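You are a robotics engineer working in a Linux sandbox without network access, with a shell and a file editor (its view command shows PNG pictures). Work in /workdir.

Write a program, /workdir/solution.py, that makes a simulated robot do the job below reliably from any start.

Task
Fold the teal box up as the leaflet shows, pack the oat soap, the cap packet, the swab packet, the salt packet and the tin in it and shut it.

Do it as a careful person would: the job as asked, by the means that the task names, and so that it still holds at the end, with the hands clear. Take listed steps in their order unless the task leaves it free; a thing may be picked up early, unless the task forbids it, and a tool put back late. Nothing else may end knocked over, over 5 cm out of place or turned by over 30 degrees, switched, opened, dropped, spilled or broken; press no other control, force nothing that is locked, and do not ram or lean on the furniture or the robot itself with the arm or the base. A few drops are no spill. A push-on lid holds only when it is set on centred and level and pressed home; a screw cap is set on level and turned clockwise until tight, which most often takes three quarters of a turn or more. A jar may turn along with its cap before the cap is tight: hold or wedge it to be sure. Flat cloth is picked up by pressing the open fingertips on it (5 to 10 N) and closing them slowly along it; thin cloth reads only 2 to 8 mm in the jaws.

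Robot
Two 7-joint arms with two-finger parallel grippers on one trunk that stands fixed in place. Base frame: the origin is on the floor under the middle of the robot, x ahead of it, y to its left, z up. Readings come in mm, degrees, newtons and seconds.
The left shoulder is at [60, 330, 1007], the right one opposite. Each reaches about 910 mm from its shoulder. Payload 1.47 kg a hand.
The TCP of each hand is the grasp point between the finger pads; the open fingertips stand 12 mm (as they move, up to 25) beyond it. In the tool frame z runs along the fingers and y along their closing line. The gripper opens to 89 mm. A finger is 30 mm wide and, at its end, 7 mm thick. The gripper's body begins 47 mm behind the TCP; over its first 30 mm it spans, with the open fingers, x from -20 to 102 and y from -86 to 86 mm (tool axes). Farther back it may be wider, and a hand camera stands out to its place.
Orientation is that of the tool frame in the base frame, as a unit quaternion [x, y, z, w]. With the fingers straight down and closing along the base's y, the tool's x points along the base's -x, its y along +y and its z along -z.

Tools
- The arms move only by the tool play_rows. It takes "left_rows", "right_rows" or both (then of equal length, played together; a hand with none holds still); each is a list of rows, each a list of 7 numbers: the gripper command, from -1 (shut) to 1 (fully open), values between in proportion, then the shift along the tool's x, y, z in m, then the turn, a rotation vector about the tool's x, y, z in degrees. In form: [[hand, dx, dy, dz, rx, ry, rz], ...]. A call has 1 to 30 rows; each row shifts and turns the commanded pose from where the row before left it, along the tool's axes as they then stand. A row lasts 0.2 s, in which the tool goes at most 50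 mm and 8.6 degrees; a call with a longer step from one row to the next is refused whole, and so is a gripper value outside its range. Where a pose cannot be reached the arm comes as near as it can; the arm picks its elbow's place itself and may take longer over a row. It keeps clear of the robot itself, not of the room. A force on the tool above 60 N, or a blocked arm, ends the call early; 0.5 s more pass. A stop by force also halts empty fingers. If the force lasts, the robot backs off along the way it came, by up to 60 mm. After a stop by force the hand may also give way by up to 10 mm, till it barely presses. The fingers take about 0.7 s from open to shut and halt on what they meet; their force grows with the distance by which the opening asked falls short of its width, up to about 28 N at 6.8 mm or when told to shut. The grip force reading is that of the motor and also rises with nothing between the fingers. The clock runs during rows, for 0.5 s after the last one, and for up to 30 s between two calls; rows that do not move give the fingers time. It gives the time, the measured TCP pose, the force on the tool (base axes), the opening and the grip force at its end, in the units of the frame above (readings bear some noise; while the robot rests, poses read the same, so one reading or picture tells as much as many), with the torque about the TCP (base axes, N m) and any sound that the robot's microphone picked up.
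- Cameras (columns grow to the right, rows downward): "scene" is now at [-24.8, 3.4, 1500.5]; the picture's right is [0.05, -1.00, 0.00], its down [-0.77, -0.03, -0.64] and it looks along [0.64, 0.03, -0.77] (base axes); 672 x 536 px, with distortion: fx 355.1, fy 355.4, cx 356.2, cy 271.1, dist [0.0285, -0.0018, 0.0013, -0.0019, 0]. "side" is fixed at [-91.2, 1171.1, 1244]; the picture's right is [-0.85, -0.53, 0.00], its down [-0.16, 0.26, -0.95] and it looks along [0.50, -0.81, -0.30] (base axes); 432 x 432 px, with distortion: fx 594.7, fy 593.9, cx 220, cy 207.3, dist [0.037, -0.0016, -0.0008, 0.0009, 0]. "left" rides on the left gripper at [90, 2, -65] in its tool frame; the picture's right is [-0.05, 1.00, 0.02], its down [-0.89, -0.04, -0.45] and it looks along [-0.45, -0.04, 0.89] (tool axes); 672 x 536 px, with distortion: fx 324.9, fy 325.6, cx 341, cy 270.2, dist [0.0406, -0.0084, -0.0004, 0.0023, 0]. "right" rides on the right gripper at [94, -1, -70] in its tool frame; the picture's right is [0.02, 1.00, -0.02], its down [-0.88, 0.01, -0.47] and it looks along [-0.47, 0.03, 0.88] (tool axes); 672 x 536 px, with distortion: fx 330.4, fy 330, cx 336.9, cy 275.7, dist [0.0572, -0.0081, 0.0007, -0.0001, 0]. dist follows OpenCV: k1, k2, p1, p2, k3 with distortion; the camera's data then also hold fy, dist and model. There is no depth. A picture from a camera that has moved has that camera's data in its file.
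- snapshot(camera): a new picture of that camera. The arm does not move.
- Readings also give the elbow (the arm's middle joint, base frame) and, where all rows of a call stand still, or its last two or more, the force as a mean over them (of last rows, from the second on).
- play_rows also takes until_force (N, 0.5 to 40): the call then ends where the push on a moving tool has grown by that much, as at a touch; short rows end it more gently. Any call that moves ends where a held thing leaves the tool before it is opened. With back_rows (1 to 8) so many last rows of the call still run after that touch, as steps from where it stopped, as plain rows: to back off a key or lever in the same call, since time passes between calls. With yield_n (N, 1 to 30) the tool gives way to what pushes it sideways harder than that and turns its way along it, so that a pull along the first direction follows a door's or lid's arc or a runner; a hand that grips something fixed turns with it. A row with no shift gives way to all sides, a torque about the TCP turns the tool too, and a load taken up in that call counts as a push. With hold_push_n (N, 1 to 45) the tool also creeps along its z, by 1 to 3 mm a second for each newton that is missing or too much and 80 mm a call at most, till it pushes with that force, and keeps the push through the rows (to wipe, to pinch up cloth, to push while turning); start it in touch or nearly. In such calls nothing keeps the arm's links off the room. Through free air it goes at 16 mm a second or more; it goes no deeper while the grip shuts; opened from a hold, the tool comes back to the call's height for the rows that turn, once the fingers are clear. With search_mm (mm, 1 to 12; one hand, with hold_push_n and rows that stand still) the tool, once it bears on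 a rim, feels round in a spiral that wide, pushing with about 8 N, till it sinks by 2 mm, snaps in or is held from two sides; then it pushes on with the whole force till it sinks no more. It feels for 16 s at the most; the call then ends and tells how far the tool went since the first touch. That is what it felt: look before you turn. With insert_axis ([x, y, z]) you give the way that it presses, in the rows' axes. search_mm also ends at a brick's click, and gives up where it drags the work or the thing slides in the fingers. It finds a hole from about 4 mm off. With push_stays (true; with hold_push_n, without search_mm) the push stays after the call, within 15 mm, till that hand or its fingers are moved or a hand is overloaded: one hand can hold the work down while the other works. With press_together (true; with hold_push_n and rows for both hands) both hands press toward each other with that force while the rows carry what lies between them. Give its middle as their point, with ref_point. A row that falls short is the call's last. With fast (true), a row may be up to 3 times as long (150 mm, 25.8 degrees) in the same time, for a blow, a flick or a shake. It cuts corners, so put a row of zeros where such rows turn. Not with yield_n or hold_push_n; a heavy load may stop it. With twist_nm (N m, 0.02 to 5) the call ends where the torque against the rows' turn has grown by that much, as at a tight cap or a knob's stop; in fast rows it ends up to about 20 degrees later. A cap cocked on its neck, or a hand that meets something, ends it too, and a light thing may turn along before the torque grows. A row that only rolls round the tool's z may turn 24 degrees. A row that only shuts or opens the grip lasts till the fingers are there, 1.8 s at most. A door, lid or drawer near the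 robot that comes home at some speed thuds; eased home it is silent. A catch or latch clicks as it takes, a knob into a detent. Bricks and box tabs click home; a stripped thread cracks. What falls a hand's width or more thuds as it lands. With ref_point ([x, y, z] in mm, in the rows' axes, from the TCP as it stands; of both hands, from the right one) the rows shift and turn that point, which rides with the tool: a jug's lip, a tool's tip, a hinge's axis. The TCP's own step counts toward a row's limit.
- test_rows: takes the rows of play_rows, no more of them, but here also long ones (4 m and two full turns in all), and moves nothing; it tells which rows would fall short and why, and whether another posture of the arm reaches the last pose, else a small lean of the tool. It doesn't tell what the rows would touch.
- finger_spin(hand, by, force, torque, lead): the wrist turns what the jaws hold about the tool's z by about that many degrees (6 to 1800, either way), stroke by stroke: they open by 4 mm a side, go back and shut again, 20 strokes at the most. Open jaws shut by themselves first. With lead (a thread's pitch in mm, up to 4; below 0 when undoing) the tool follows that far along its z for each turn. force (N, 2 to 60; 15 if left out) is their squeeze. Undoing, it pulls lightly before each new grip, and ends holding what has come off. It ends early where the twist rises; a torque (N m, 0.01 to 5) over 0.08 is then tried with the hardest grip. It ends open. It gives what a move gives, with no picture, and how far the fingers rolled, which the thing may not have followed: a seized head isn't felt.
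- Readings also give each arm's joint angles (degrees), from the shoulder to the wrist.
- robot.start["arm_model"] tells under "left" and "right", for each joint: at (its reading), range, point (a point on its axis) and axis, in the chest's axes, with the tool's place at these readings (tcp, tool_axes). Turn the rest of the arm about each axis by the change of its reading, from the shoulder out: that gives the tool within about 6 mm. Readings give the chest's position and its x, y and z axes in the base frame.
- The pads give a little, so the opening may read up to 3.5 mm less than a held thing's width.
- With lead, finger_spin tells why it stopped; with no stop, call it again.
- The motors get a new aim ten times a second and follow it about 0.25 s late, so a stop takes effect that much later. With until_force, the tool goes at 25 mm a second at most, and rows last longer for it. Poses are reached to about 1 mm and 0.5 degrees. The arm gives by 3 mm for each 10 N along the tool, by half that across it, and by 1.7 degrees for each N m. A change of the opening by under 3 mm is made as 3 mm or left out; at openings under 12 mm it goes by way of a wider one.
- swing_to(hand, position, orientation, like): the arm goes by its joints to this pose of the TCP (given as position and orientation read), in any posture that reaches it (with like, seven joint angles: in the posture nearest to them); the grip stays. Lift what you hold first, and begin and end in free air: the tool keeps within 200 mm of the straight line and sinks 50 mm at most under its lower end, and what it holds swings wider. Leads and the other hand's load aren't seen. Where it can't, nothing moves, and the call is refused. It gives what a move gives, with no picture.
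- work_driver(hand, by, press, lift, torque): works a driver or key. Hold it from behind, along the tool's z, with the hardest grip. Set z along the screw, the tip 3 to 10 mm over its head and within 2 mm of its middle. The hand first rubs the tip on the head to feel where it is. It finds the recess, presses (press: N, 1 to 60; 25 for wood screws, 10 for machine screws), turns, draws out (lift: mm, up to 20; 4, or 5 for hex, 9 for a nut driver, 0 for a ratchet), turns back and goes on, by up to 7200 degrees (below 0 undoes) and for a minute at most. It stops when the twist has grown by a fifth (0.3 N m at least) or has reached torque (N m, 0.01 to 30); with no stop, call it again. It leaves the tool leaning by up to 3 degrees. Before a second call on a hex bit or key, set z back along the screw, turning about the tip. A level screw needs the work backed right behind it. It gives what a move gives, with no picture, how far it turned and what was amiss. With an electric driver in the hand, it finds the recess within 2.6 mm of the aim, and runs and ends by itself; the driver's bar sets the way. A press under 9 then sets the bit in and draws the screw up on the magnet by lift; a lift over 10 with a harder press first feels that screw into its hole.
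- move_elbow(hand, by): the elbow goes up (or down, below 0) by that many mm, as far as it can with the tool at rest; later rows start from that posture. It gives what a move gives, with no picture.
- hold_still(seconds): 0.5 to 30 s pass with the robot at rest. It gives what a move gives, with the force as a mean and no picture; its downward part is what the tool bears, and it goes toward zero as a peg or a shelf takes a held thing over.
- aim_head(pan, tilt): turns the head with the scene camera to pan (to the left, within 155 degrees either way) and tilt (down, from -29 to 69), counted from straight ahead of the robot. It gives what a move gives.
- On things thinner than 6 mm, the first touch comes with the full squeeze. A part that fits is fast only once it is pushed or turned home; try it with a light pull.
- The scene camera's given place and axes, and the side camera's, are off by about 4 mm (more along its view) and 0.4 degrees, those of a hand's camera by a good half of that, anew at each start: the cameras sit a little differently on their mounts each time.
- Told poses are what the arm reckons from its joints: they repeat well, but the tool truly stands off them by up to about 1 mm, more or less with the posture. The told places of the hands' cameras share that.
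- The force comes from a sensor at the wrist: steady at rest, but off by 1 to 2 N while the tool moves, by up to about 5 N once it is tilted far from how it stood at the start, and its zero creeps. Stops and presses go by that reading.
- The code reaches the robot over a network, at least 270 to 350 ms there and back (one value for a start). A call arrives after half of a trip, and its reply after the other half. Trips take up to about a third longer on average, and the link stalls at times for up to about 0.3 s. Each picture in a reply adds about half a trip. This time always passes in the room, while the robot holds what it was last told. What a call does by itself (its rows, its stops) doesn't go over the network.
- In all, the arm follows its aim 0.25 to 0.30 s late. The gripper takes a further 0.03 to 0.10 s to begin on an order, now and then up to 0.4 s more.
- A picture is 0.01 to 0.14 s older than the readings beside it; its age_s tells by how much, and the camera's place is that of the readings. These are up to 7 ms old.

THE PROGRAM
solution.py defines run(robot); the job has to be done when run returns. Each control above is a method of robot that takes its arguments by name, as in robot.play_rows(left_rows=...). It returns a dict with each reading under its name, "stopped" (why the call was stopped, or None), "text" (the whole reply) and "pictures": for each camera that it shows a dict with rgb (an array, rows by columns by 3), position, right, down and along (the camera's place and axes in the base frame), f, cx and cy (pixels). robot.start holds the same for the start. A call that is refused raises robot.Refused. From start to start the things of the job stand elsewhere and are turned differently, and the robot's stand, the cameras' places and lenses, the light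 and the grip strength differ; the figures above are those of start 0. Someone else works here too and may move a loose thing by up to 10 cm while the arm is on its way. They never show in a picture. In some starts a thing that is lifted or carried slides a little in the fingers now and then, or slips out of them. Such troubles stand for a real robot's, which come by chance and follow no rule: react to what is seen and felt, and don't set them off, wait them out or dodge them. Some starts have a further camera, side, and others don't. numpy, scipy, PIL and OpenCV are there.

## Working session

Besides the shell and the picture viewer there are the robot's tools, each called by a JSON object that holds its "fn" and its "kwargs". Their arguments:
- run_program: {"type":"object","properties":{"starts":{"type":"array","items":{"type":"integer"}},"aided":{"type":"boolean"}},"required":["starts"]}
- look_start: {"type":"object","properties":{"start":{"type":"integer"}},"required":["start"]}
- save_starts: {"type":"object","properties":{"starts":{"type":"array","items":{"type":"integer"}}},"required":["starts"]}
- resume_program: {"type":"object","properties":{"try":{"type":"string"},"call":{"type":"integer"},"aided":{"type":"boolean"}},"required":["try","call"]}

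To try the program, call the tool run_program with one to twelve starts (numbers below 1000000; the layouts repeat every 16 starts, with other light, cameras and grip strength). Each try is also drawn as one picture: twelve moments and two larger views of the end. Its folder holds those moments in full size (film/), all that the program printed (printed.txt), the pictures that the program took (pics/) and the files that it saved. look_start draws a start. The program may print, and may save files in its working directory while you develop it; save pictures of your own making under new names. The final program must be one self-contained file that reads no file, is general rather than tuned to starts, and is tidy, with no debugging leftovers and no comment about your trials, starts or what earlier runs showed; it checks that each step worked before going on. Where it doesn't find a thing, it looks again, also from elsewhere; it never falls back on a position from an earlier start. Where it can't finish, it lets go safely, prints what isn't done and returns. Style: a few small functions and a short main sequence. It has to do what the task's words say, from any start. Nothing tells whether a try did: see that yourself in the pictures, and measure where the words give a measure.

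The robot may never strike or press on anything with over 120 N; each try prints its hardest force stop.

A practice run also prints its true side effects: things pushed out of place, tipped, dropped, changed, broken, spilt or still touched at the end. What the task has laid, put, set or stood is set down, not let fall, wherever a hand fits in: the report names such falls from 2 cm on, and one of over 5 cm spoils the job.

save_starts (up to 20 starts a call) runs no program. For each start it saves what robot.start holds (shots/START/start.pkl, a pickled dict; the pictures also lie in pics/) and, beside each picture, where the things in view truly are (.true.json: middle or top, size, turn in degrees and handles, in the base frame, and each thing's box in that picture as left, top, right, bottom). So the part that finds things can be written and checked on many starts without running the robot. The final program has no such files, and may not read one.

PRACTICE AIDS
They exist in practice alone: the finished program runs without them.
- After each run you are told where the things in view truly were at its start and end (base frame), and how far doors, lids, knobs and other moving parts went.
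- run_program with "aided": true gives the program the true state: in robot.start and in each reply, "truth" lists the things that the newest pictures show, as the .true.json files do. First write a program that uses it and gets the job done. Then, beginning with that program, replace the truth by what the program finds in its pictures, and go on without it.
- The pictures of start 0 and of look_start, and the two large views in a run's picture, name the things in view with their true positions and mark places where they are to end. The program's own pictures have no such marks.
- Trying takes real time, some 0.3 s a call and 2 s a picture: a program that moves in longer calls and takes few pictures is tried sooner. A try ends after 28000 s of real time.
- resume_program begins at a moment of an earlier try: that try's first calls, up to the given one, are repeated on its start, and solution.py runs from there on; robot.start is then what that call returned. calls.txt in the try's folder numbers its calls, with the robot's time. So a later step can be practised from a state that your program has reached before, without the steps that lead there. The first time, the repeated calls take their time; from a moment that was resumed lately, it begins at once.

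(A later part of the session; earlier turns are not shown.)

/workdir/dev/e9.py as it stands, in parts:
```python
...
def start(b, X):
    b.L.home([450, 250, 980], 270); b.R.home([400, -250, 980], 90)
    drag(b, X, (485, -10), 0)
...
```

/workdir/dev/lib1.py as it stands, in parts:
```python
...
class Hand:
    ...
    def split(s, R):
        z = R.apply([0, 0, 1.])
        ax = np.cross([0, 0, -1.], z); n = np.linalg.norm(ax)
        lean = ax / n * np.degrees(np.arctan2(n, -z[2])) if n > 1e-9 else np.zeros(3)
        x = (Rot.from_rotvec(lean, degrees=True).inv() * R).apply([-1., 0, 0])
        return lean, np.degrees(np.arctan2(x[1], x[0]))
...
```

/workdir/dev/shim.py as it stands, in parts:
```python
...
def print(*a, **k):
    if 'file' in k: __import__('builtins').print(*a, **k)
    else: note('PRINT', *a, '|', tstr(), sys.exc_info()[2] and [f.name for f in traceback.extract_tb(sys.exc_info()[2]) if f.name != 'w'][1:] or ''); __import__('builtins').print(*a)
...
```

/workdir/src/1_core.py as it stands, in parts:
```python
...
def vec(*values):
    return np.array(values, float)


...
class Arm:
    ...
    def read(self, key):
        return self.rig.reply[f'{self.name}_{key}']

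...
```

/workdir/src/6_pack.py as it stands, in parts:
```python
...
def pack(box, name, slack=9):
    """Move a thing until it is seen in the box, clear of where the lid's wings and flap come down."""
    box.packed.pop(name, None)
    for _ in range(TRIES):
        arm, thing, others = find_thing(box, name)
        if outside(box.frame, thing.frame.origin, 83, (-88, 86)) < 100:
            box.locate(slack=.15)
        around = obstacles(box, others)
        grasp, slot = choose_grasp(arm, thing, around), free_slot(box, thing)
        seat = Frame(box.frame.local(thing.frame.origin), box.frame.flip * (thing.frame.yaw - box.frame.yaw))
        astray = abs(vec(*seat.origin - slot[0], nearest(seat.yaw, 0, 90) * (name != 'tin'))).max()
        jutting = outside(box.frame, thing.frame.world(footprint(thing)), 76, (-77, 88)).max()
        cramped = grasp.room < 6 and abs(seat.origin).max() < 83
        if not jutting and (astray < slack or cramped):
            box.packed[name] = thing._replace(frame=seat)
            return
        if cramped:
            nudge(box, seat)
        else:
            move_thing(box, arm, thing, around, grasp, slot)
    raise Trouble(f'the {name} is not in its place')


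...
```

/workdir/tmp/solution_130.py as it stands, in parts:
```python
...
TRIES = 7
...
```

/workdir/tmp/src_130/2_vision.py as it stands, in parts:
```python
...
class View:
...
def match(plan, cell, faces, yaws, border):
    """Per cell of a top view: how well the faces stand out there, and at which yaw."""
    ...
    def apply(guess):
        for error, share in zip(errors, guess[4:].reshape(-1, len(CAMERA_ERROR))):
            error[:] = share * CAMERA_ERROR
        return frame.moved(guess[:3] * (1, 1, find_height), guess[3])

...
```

View /workdir/runs/130_start5043/film.png

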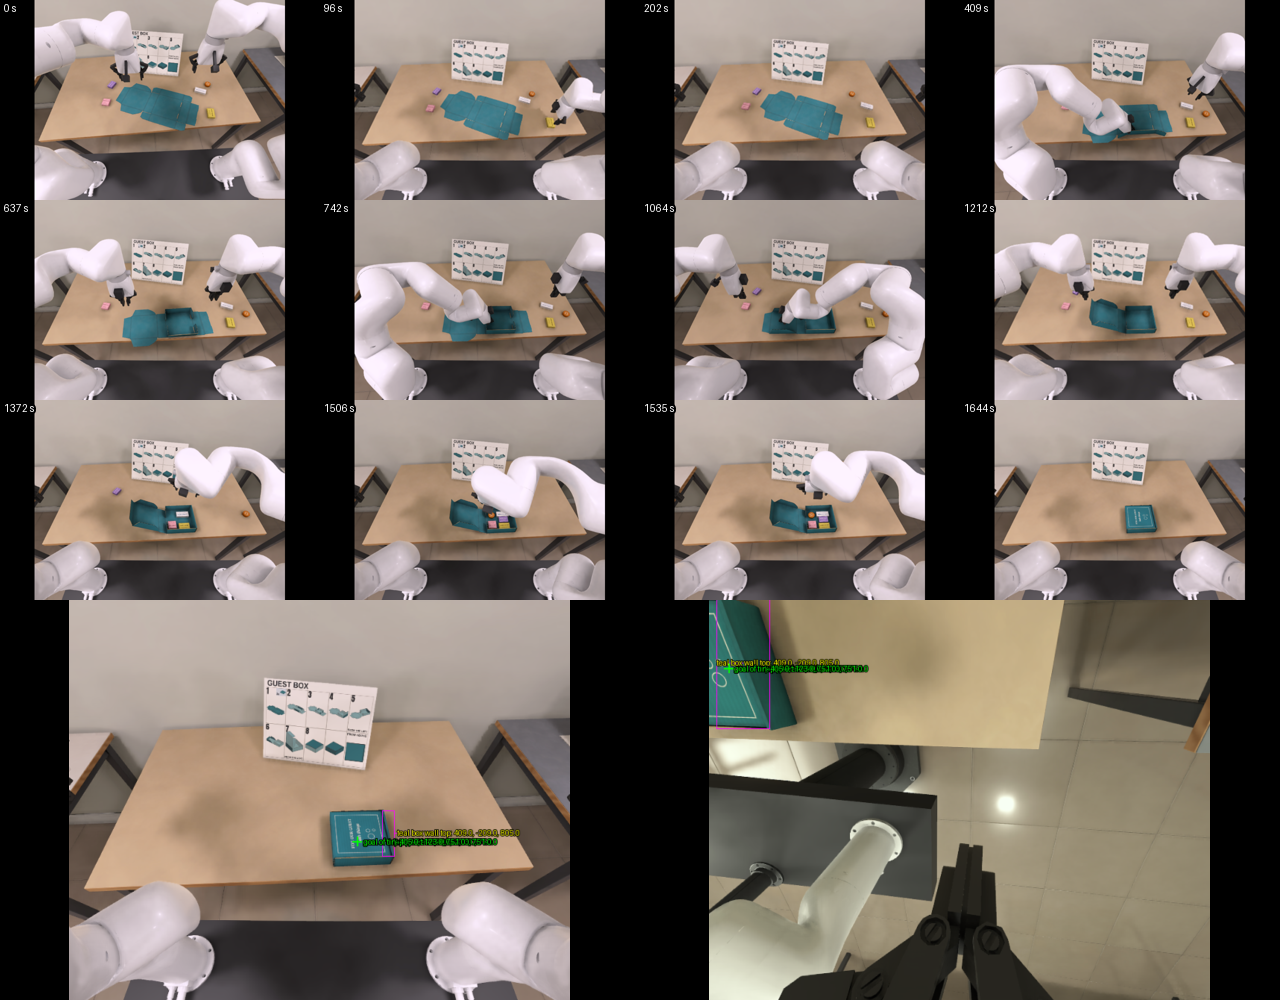

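```bash
cd /workdir && sed -n '272,322p' runs/130_start5043/calls.txt | tr '\n' ';'; grep -l "passed its limit" runs/*/log.txt runs/*/printed.txt | cut -d/ -f2 | sort -u | tail -20 | tr '\n' ' '; grep -h "passed its limit" runs/0[89]*/log.txt runs/1*/log.txt | grep '!!' | cut -c1-160; python3 - <<'E'
from PIL import Image
d='/workdir/runs/130_start5043/pics/'
W=Image.new('RGB',(1512,804))
for i,f in enumerate(('287_scene','295_left','305_left','307_left','322_scene','329_right')):
    W.paste(Image.open(d+f+'.png').resize((504,402)),(i%3*504,i//3*402))
W.save('/workdir/tmp/m.png')
E
```

```text
272 608.4 s play_rows;273 610.7 s play_rows;274 615.2 s swing_to;275 616.6 s hold_still;276 617.7 s play_rows;277 619.7 s play_rows;278 622.4 s play_rows;279 626.8 s swing_to;280 628.1 s hold_still;281 628.5 s snapshot;282 631.8 s swing_to;283 633.1 s hold_still;284 635.7 s swing_to;285 637.1 s hold_still;286 637.4 s snapshot;287 638.0 s snapshot;288 638.5 s snapshot;289 639.9 s snapshot;290 640.6 s snapshot;291 641.2 s snapshot;292 642.6 s swing_to;293 644.0 s hold_still;294 645.2 s swing_to;295 646.8 s hold_still;296 647.1 s snapshot;297 647.7 s snapshot;298 648.3 s snapshot;299 651.1 s swing_to;300 652.5 s hold_still;301 656.2 s play_rows;302 659.1 s play_rows;303 661.7 s play_rows;304 666.4 s play_rows;305 668.5 s play_rows;306 670.7 s play_rows;307 672.6 s play_rows;308 675.5 s swing_to;309 676.8 s hold_still;310 679.4 s swing_to;311 680.9 s hold_still;312 681.2 s snapshot;313 682.0 s snapshot;314 682.6 s snapshot;315 686.7 s play_rows;316 690.5 s play_rows;317 692.4 s play_rows;318 693.9 s play_rows;319 694.4 s snapshot;320 694.9 s snapshot;321 699.1 s play_rows;322 702.0 s play_rows;008_start12 014_start12 016_start12 041_start12 062_start0 062_start13 062_start3 081_start318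 090_start407 130_start5043 [292 t648]   !! ['persist', 'square_up'] stopped in row 6 (right hand): the force on the tool passed its limit at 60 N (the readings are from after the stop); t
[312 t686]   !! ['crease', 'bear'] stopped in row 1 (right hand): the force on the tool passed its limit at 60 N (the readings are from after the stop); the com
```

View /workdir/tmp/m.png

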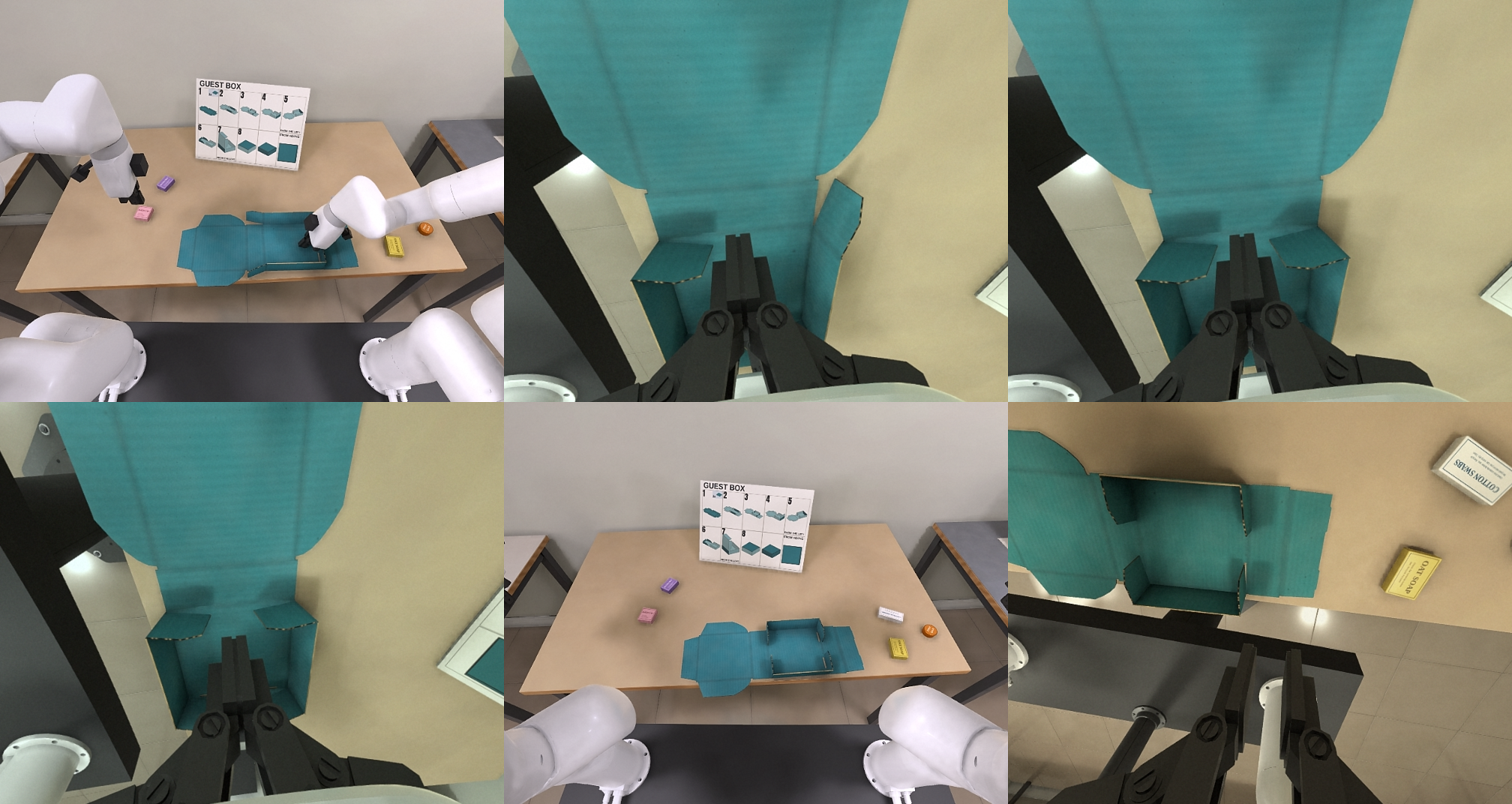

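```bash
cd /workdir && grep -B14 -A5 "passed its limit" runs/081_start318/detail.txt | head -24 | cut -c1-220; echo; sed -n '258,272p' runs/130_start5043/calls.txt | tr '\n' ';'; echo; python3 - <<'E'
exec(open('/workdir/dev/off.py').read())
import re
# forces of the worker at the end of square_up's push
F=[]
for d in sorted(glob.glob('/workdir/runs/0[89]*/detail.txt')+glob.glob('/workdir/runs/1*/detail.txt')):
    for l in open(d):
        if m:=re.match(r'\d+ t\d+ \w+/square_up ([LR]) \[([^\]]*)\] F\[([^\]]*)\]',l):
            F.append((np.linalg.norm(vec(*m[3].split())),d[14:28],m[1],m[2],m[3]))
print(len(F)); 
for f in sorted(F)[::-1][:12]: print(f)
E
```

```text
280 t624 lift/rise L [ -0.3 155.2 169.4] F[ 0.2 -0.4 -0.5] g0 q[13, 2, 27, 121, -1, 58, 124] fS=76 fFE=94 fBE=88 nS=77 nFE=91 nBE=89 (array([ 0.2, -2.1, -0.4]), -0.2, 0)
[281 t624] measure far side 75.0 | fS=76 fFE=94 fBE=88 nS=77 nFE=91 nBE=89
[281 t624] measure far back ear 85.5 | fS=76 fFE=94 fBE=88 nS=77 nFE=91 nBE=89
[281 t624] ===== square_up far side
282 t628 square_up/visit L [134.5 40.7 78.3] F[-0.1 -0.4 -0.6] g0 q[16, 38, 27, 93, -5, 45, 123] fS=76 fFE=94 fBE=88 nS=77 nFE=91 nBE=89 (array([ 0.2, -2.1, -0.4]), -0.2, 0)
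283 t631 visit/feel_to L [135.4 40.7 29. ] F[ 0.1 -0.5 -0.5] g0 q[17, 42, 25, 94, -6, 39, 123] fS=76 fFE=94 fBE=88 nS=77 nFE=91 nBE=89 (array([ 0.2, -2.1, -0.4]), -0.2, 0)
284 t633 persist/square_up L [97.2 41.4 29.7] F[10. -3.6 -4.1] g0 q[15, 37, 27, 104, -6, 34, 126] fS=92 fFE=94 fBE=88 nS=77 nFE=91 (array([ 0.2, -2.1, -0.4]), -0.2, 0)
285 t634 persist/square_up L [100.6 41.2 28.9] F[ 0.2 -0.3 -0.6] g0 q[16, 38, 27, 103, -6, 35, 125] fS=88 fFE=94 fBE=88 nS=77 nFE=91 (array([ 0.2, -2.1, -0.4]), -0.2, 0)
286 t636 lift/rise L [100.6 40.7 109.1] F[-0.1 -0. -1.3] g0 q[14, 30, 29, 100, -2, 45, 124] fS=88 fFE=94 fBE=88 nS=77 nFE=91 nBE=89 (array([ 0.2, -2.1, -0.4]), -0.2, 0)
288 t639 lift/rise L [101.6 39.7 170.4] F[-0.1 -0.4 -0.5] g0 q[14, 26, 30, 96, 0, 54, 124] fS=88 fFE=94 fBE=88 nS=77 nFE=91 nBE=89 (array([ 0.2, -2.1, -0.4]), -0.2, 0)
[289 t639] measure far side 84.0 | fS=88 fFE=94 fBE=88 nS=77 nFE=91 nBE=89
[289 t639] ===== square_up near side
290 t643 square_up/visit L [-134.3 40.8 79. ] F[ 0.5 -0.2 -0.5] g0 q[19, 1, 40, 143, 19, 26, 127] fS=88 fFE=94 fBE=88 nS=77 nFE=91 nBE=89 (array([ 0.2, -2.1, -0.4]), -0.2, 0)
291 t646 visit/feel_to L [-134.7 41.2 28. ] F[ 0. -0.2 -0.4] g0 q[18, 12, 40, 144, 7, 15, 134] fS=88 fFE=94 fBE=88 nS=77 nFE=91 nBE=89 (array([ 0.2, -2.1, -0.4]), -0.2, 0)
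[292 t648]   !! ['persist', 'square_up'] stopped in row 6 (right hand): the force on the tool passed its limit at 60 N (the readings are from after the stop); the commanded pose is now the measured one
292 t648 persist/square_up L [-94.8 40.8 27.6] F[ 0.4 -0.7 -0.5] g0 q[18, 16, 36, 139, 4, 18, 132] fS=88 fFE=94 nS=91 nFE=91 nBE=89 (array([ 1.2, -2. , -0.4]), -0.2, 0)
[292 t648] PRINT A step went wrong: stopped in row 6 (right hand): the force on the tool passed its limit at 60 N (the readings are from after the stop); the commanded pose is now the measured one. | fS=88 fFE=94 fBE=88 
293 t650 withdraw/withdraw L [-96.5 40.9 27.3] F[ 0.2 -0.5 -0.5] g0 q[18, 15, 36, 139, 4, 17, 132] fS=88 fFE=94 nS=90 nFE=91 nBE=89 (array([ 1.2, -2. , -0.4]), -0.2, 0)
294 t652 withdraw/withdraw L [-96.4 41.1 27.5] F[-1.5 0.1 -0.1] g16 q[18, 15, 36, 139, 4, 18, 132] fS=88 fFE=94 nS=92 nFE=91 nBE=89 (array([ 8.2, -2.3, -0.4]), -0.2, 0)
295 t654 withdraw/rise L [-96.3 41.2 260.4] F[ 0.7 -0.5 -0.9] g16 q[12, -13, 37, 122, 22, 60, 124] fS=88 fFE=94 fBE=88 nS=90 nFE=91 nBE=89 (array([ 9.2, -2.2, -0.4]), -0.2, 0)
296 t658 park/settle L [-142.8 667.9 310.6] F[ 0.1 -0.3 -0.4] g16 q[-38, -24, -2, 123, -1, 81, -40] fS=88 fFE=94 fBE=88 nS=90 nFE=91 nBE=89 (array([ 9.2, -2.2, -0.4]), -0.2, 0)
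298 t661 withdraw/withdraw R [ -0.5 -35.6 6.1] F[-0.1 0.3 0.3] g0 q[126, -17, -108, 156, 22, 11, 91] fS=88 fFE=94 fBE=88 nS=90 nFE=91 nBE=89 (array([ 9.2, -2.2, -0.4]), -0.2, 0)

258 573.9 s snapshot;259 576.4 s play_rows;260 580.1 s play_rows;261 587.2 s play_rows;262 588.3 s play_rows;263 592.9 s play_rows;264 594.6 s play_rows;265 594.9 s snapshot;266 596.8 s play_rows;267 597.2 s snapshot;268 600.1 s play_rows;269 603.0 s play_rows;270 605.2 s play_rows;271 606.4 s play_rows;272 608.4 s play_rows;
359
(np.float64(18.624983221468952), '098_start5003/', 'L', '-97. 39.9 27.8', '-16.7 5.2 6.4')
(np.float64(16.703891762101428), '096_start5003/', 'L', '-98.3 41.2 27. ', '-15.1 5. 5.1')
(np.float64(16.522409025320734), '102_start443/d', 'L', '-97.4 39.9 28.5', '-14.9 4.3 5.7')
(np.float64(15.526107045875989), '119_start445/d', 'L', '-96.5 40.3 29. ', '-14.4 1.1 5.7')
(np.float64(15.031633311120917), '102_start441/d', 'L', '-96.1 40.8 28.8', '-13.7 3.5 5.1')
(np.float64(14.210207598765052), '093_start415/d', 'L', '-97.1 39.5 29.7', '-13. 2.2 5.3')
(np.float64(13.961375290421786), '119_start450/d', 'L', '-97.5 40.2 29.3', '-13. 3.6 3.6')
(np.float64(13.932336487466847), '102_start444/d', 'L', '-96.8 39.4 31.4', '-12.3 4.1 5.1')
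(np.float64(13.783323256747627), '094_start427/d', 'L', '96.8 42.1 31.8', '12.9 -2.6 -4.1')
(np.float64(13.709121051329294), '104_start5010/', 'L', '-96.1 40.1 29.4', '-12. 3.7 5.5')
(np.float64(13.33641631023867), '094_start428/d', 'L', '-97. 40.4 30.6', '-12.1 3.6 4.3')
(np.float64(13.207573584879245), '119_start446/d', 'L', '97.5 41.2 31.9', '12.8 -2.2 -2.4')
```

```bash
cd /workdir && cat > solution.py <<'E'
def run(robot):
    def show(r): print(r['t'], *[f"{h} {r[h+'_position']} F{r[h+'_force']} q{r[h+'_joint angles']} e{r[h+'_elbow']}" for h in ('left','right')], r.get('stopped'), sep='\n   ')
    show(robot.start)
    robot.snapshot(camera='scene'); robot.snapshot(camera='side')
    import numpy as np
    from scipy.spatial.transform import Rotation as Rot
    step = Rot.from_quat(robot.start['left_orientation']).inv().apply((-.009, 0, 0)).tolist()
    show(robot.play_rows(left_rows=[[-1, *step, 0, 0, 0]] * 5 + [[-1, 0, 0, 0, 0, 0, 0]] * 2))
    robot.snapshot(camera='scene'); robot.snapshot(camera='side')
E
```

```text
(no output)
```

{"fn": "resume_program", "kwargs": {"try": "130_start5043", "call": 269}}

```text
start 5043: the program ran to its end; ended at 608 s after 5 calls; force stops 0; side effects: guest box is still touched; guest box right side is still touched; picture: runs/133_start5043/film.png
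truly, at the start (base frame, mm): teal box middle [446.0, -73.0, 750.0], turned -21.0 degrees; oat soap middle [381.0, -348.0, 759.0], turned 174.0 degrees; teal box inside top [447.0, -72.0, 751.0], turned -21.0 degrees; cap packet middle [494.0, 341.0, 758.0], turned -98.0 degrees; swab packet middle [567.0, -319.0, 759.0], turned 68.0 degrees; salt packet middle [652.0, 328.0, 759.0], turned -27.0 degrees; tin middle [627.0, -388.0, 758.0], turned -40.0 degrees; teal box left lid wing middle [433.0, 176.0, 750.0], turned to 0.0 degrees (shut 90.0, open 0.0); teal box left back ear middle [384.0, 72.0, 750.0], turned to 0.0 degrees (shut 90.0, open 0.0); teal box lid middle [527.0, 137.0, 750.0], turned to 0.0 degrees (shut 90.0, open 0.0); teal box back wall middle [487.0, 33.0, 750.0], turned to -0.0 degrees (shut 90.0, open 0.0); teal box right front ear middle [509.0, -219.0, 750.0], turned to -0.0 degrees (shut 90.0, open 0.0); teal box wall top middle [395.0, -207.0, 750.0], turned to -0.0 degrees (shut 90.0, open 0.0); teal box inner wall middle [385.0, -234.0, 750.0], turned to -0.0 degrees (shut 90.0, open 0.0); teal box front wall middle [406.0, -180.0, 750.0], turned to -0.0 degrees (shut 90.0, open 0.0); teal box lid flap middle [565.0, 236.0, 750.0], turned to 0.0 degrees (shut 90.0, open 0.0)
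truly, at the end (base frame, mm): teal box middle [393.0, -122.0, 750.0], turned 3.0 degrees; oat soap middle [386.0, -449.0, 759.0], turned 174.0 degrees; teal box inside top [393.0, -121.0, 751.0], turned 3.0 degrees; cap packet middle [513.0, 377.0, 758.0], turned -99.0 degrees; swab packet middle [516.0, -465.0, 759.0], turned 68.0 degrees; salt packet middle [652.0, 328.0, 759.0], turned -27.0 degrees; tin middle [451.0, -577.0, 758.0], turned -39.0 degrees; teal box right side middle [475.0, -118.0, 777.0], turned to 91.5 degrees (shut 90.0, open 0.0); teal box right back ear middle [443.0, -35.0, 776.0], turned to 89.3 degrees (shut 90.0, open 0.0); teal box left front ear middle [336.0, -209.0, 783.0], turned to 90.9 degrees (shut 90.0, open 0.0); teal box right front ear middle [450.0, -207.0, 776.0], turned to 84.1 degrees (shut 90.0, open 0.0); teal box front wall middle [398.0, -236.0, 750.0], turned to 0.0 degrees (shut 90.0, open 0.0); teal box left side middle [303.0, -127.0, 777.0], turned to 77.0 degrees (shut 90.0, open 0.0); teal box wall top middle [400.0, -266.0, 750.0], turned to 0.0 degrees (shut 90.0, open 0.0); teal box back wall middle [387.0, -8.0, 750.0], turned to 0.0 degrees (shut 90.0, open 0.0); teal box inner wall middle [401.0, -295.0, 750.0], turned to 0.0 degrees (shut 90.0, open 0.0)
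truly, parts that move: teal box left lid wing turns from 90 (shut) to 0 (open) degrees: 0 at the start, 0 to 0 on the way, 0 at the end; teal box left back ear turns from 90 (shut) to 0 (open) degrees: 0 at the start, -42.7 to 157.3 on the way, 90.9 at the end; teal box lid turns from 90 (shut) to 0 (open) degrees: 0 at the start, 0 to 0.1 on the way, -0 at the end; teal box back wall turns from 90 (shut) to 0 (open) degrees: -0 at the start, -0.1 to -0 on the way, 0 at the end; teal box right front ear turns from 90 (shut) to 0 (open) degrees: -0 at the start, -37.4 to 147.3 on the way, 84.1 at the end; teal box wall top turns from 90 (shut) to 0 (open) degrees: -0 at the start, -0 to -0 on the way, 0 at the end; teal box inner wall turns from 90 (shut) to 0 (open) degrees: -0 at the start, -0 to -0 on the way, 0 at the end; teal box front wall turns from 90 (shut) to 0 (open) degrees: -0 at the start, -0 to 0.1 on the way, 0 at the end
603.0
   left [526.7, -71.3, 801.7] F[1.1, 0.2, 1.5] q[12.9, 37.6, 28.4, 101.8, -9.0, 35.6, 133.1] e[263.9, 258.0, 1210.9]
   right [391.3, -165.6, 778.9] F[-1.5, 0.5, 34.7] q[109.5, -30.9, -101.8, 154.6, -27.1, 18.2, 118.7] e[162.1, -463.1, 1252.9]
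   None
606.6
   left [487.0, -68.9, 803.5] F[7.7, 1.1, 0.2] q[13.2, 31.8, 29.1, 111.3, -7.7, 30.7, 135.3] e[242.1, 261.0, 1232.1]
   right [390.3, -165.6, 778.9] F[-2.9, 0.3, 35.7] q[109.3, -30.9, -101.6, 154.7, -27.1, 18.5, 118.6] e[161.2, -463.9, 1252.9]
   None
```

```bash
cd /workdir && python3 - <<'E'
p='src/6_pack.py'; s=open(p).read()
a="""    box.packed.pop(name, None)
    for _ in range(TRIES):
"""
b="""    box.packed.pop(name, None)
    for allowed in np.linspace(-1, 2, TRIES).clip(0):    # slick fingers may not shift it by the last bit
"""
assert s.count(a)==1; s=s.replace(a,b)
a="if not jutting and (astray"; assert s.count(a)==1; s=s.replace(a,"if jutting <= allowed and (astray")
open(p,'w').write(s)
E
./build.sh; python3 dev/lint.py; diff solution.py tmp/solution_130.py; md5sum solution.py; cp solution.py tmp/solution_134.py; python3 -c "
import numpy as np; print(np.linspace(-1,2,7).clip(0))"
```

```text
1454 solution.py
undefined set() unused {'run', 'mirrored'}
long []
1332c1332
<     for allowed in np.linspace(-1, 2, TRIES).clip(0):    # slick fingers may not shift it by the last bit
---
>     for _ in range(TRIES):
1342c1342
<         if jutting <= allowed and (astray < slack or cramped):
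---
>         if not jutting and (astray < slack or cramped):
c3ab4258b67995ea005e61eaa89f5572  solution.py
[0.  0.  0.  0.5 1.  1.5 2. ]
```

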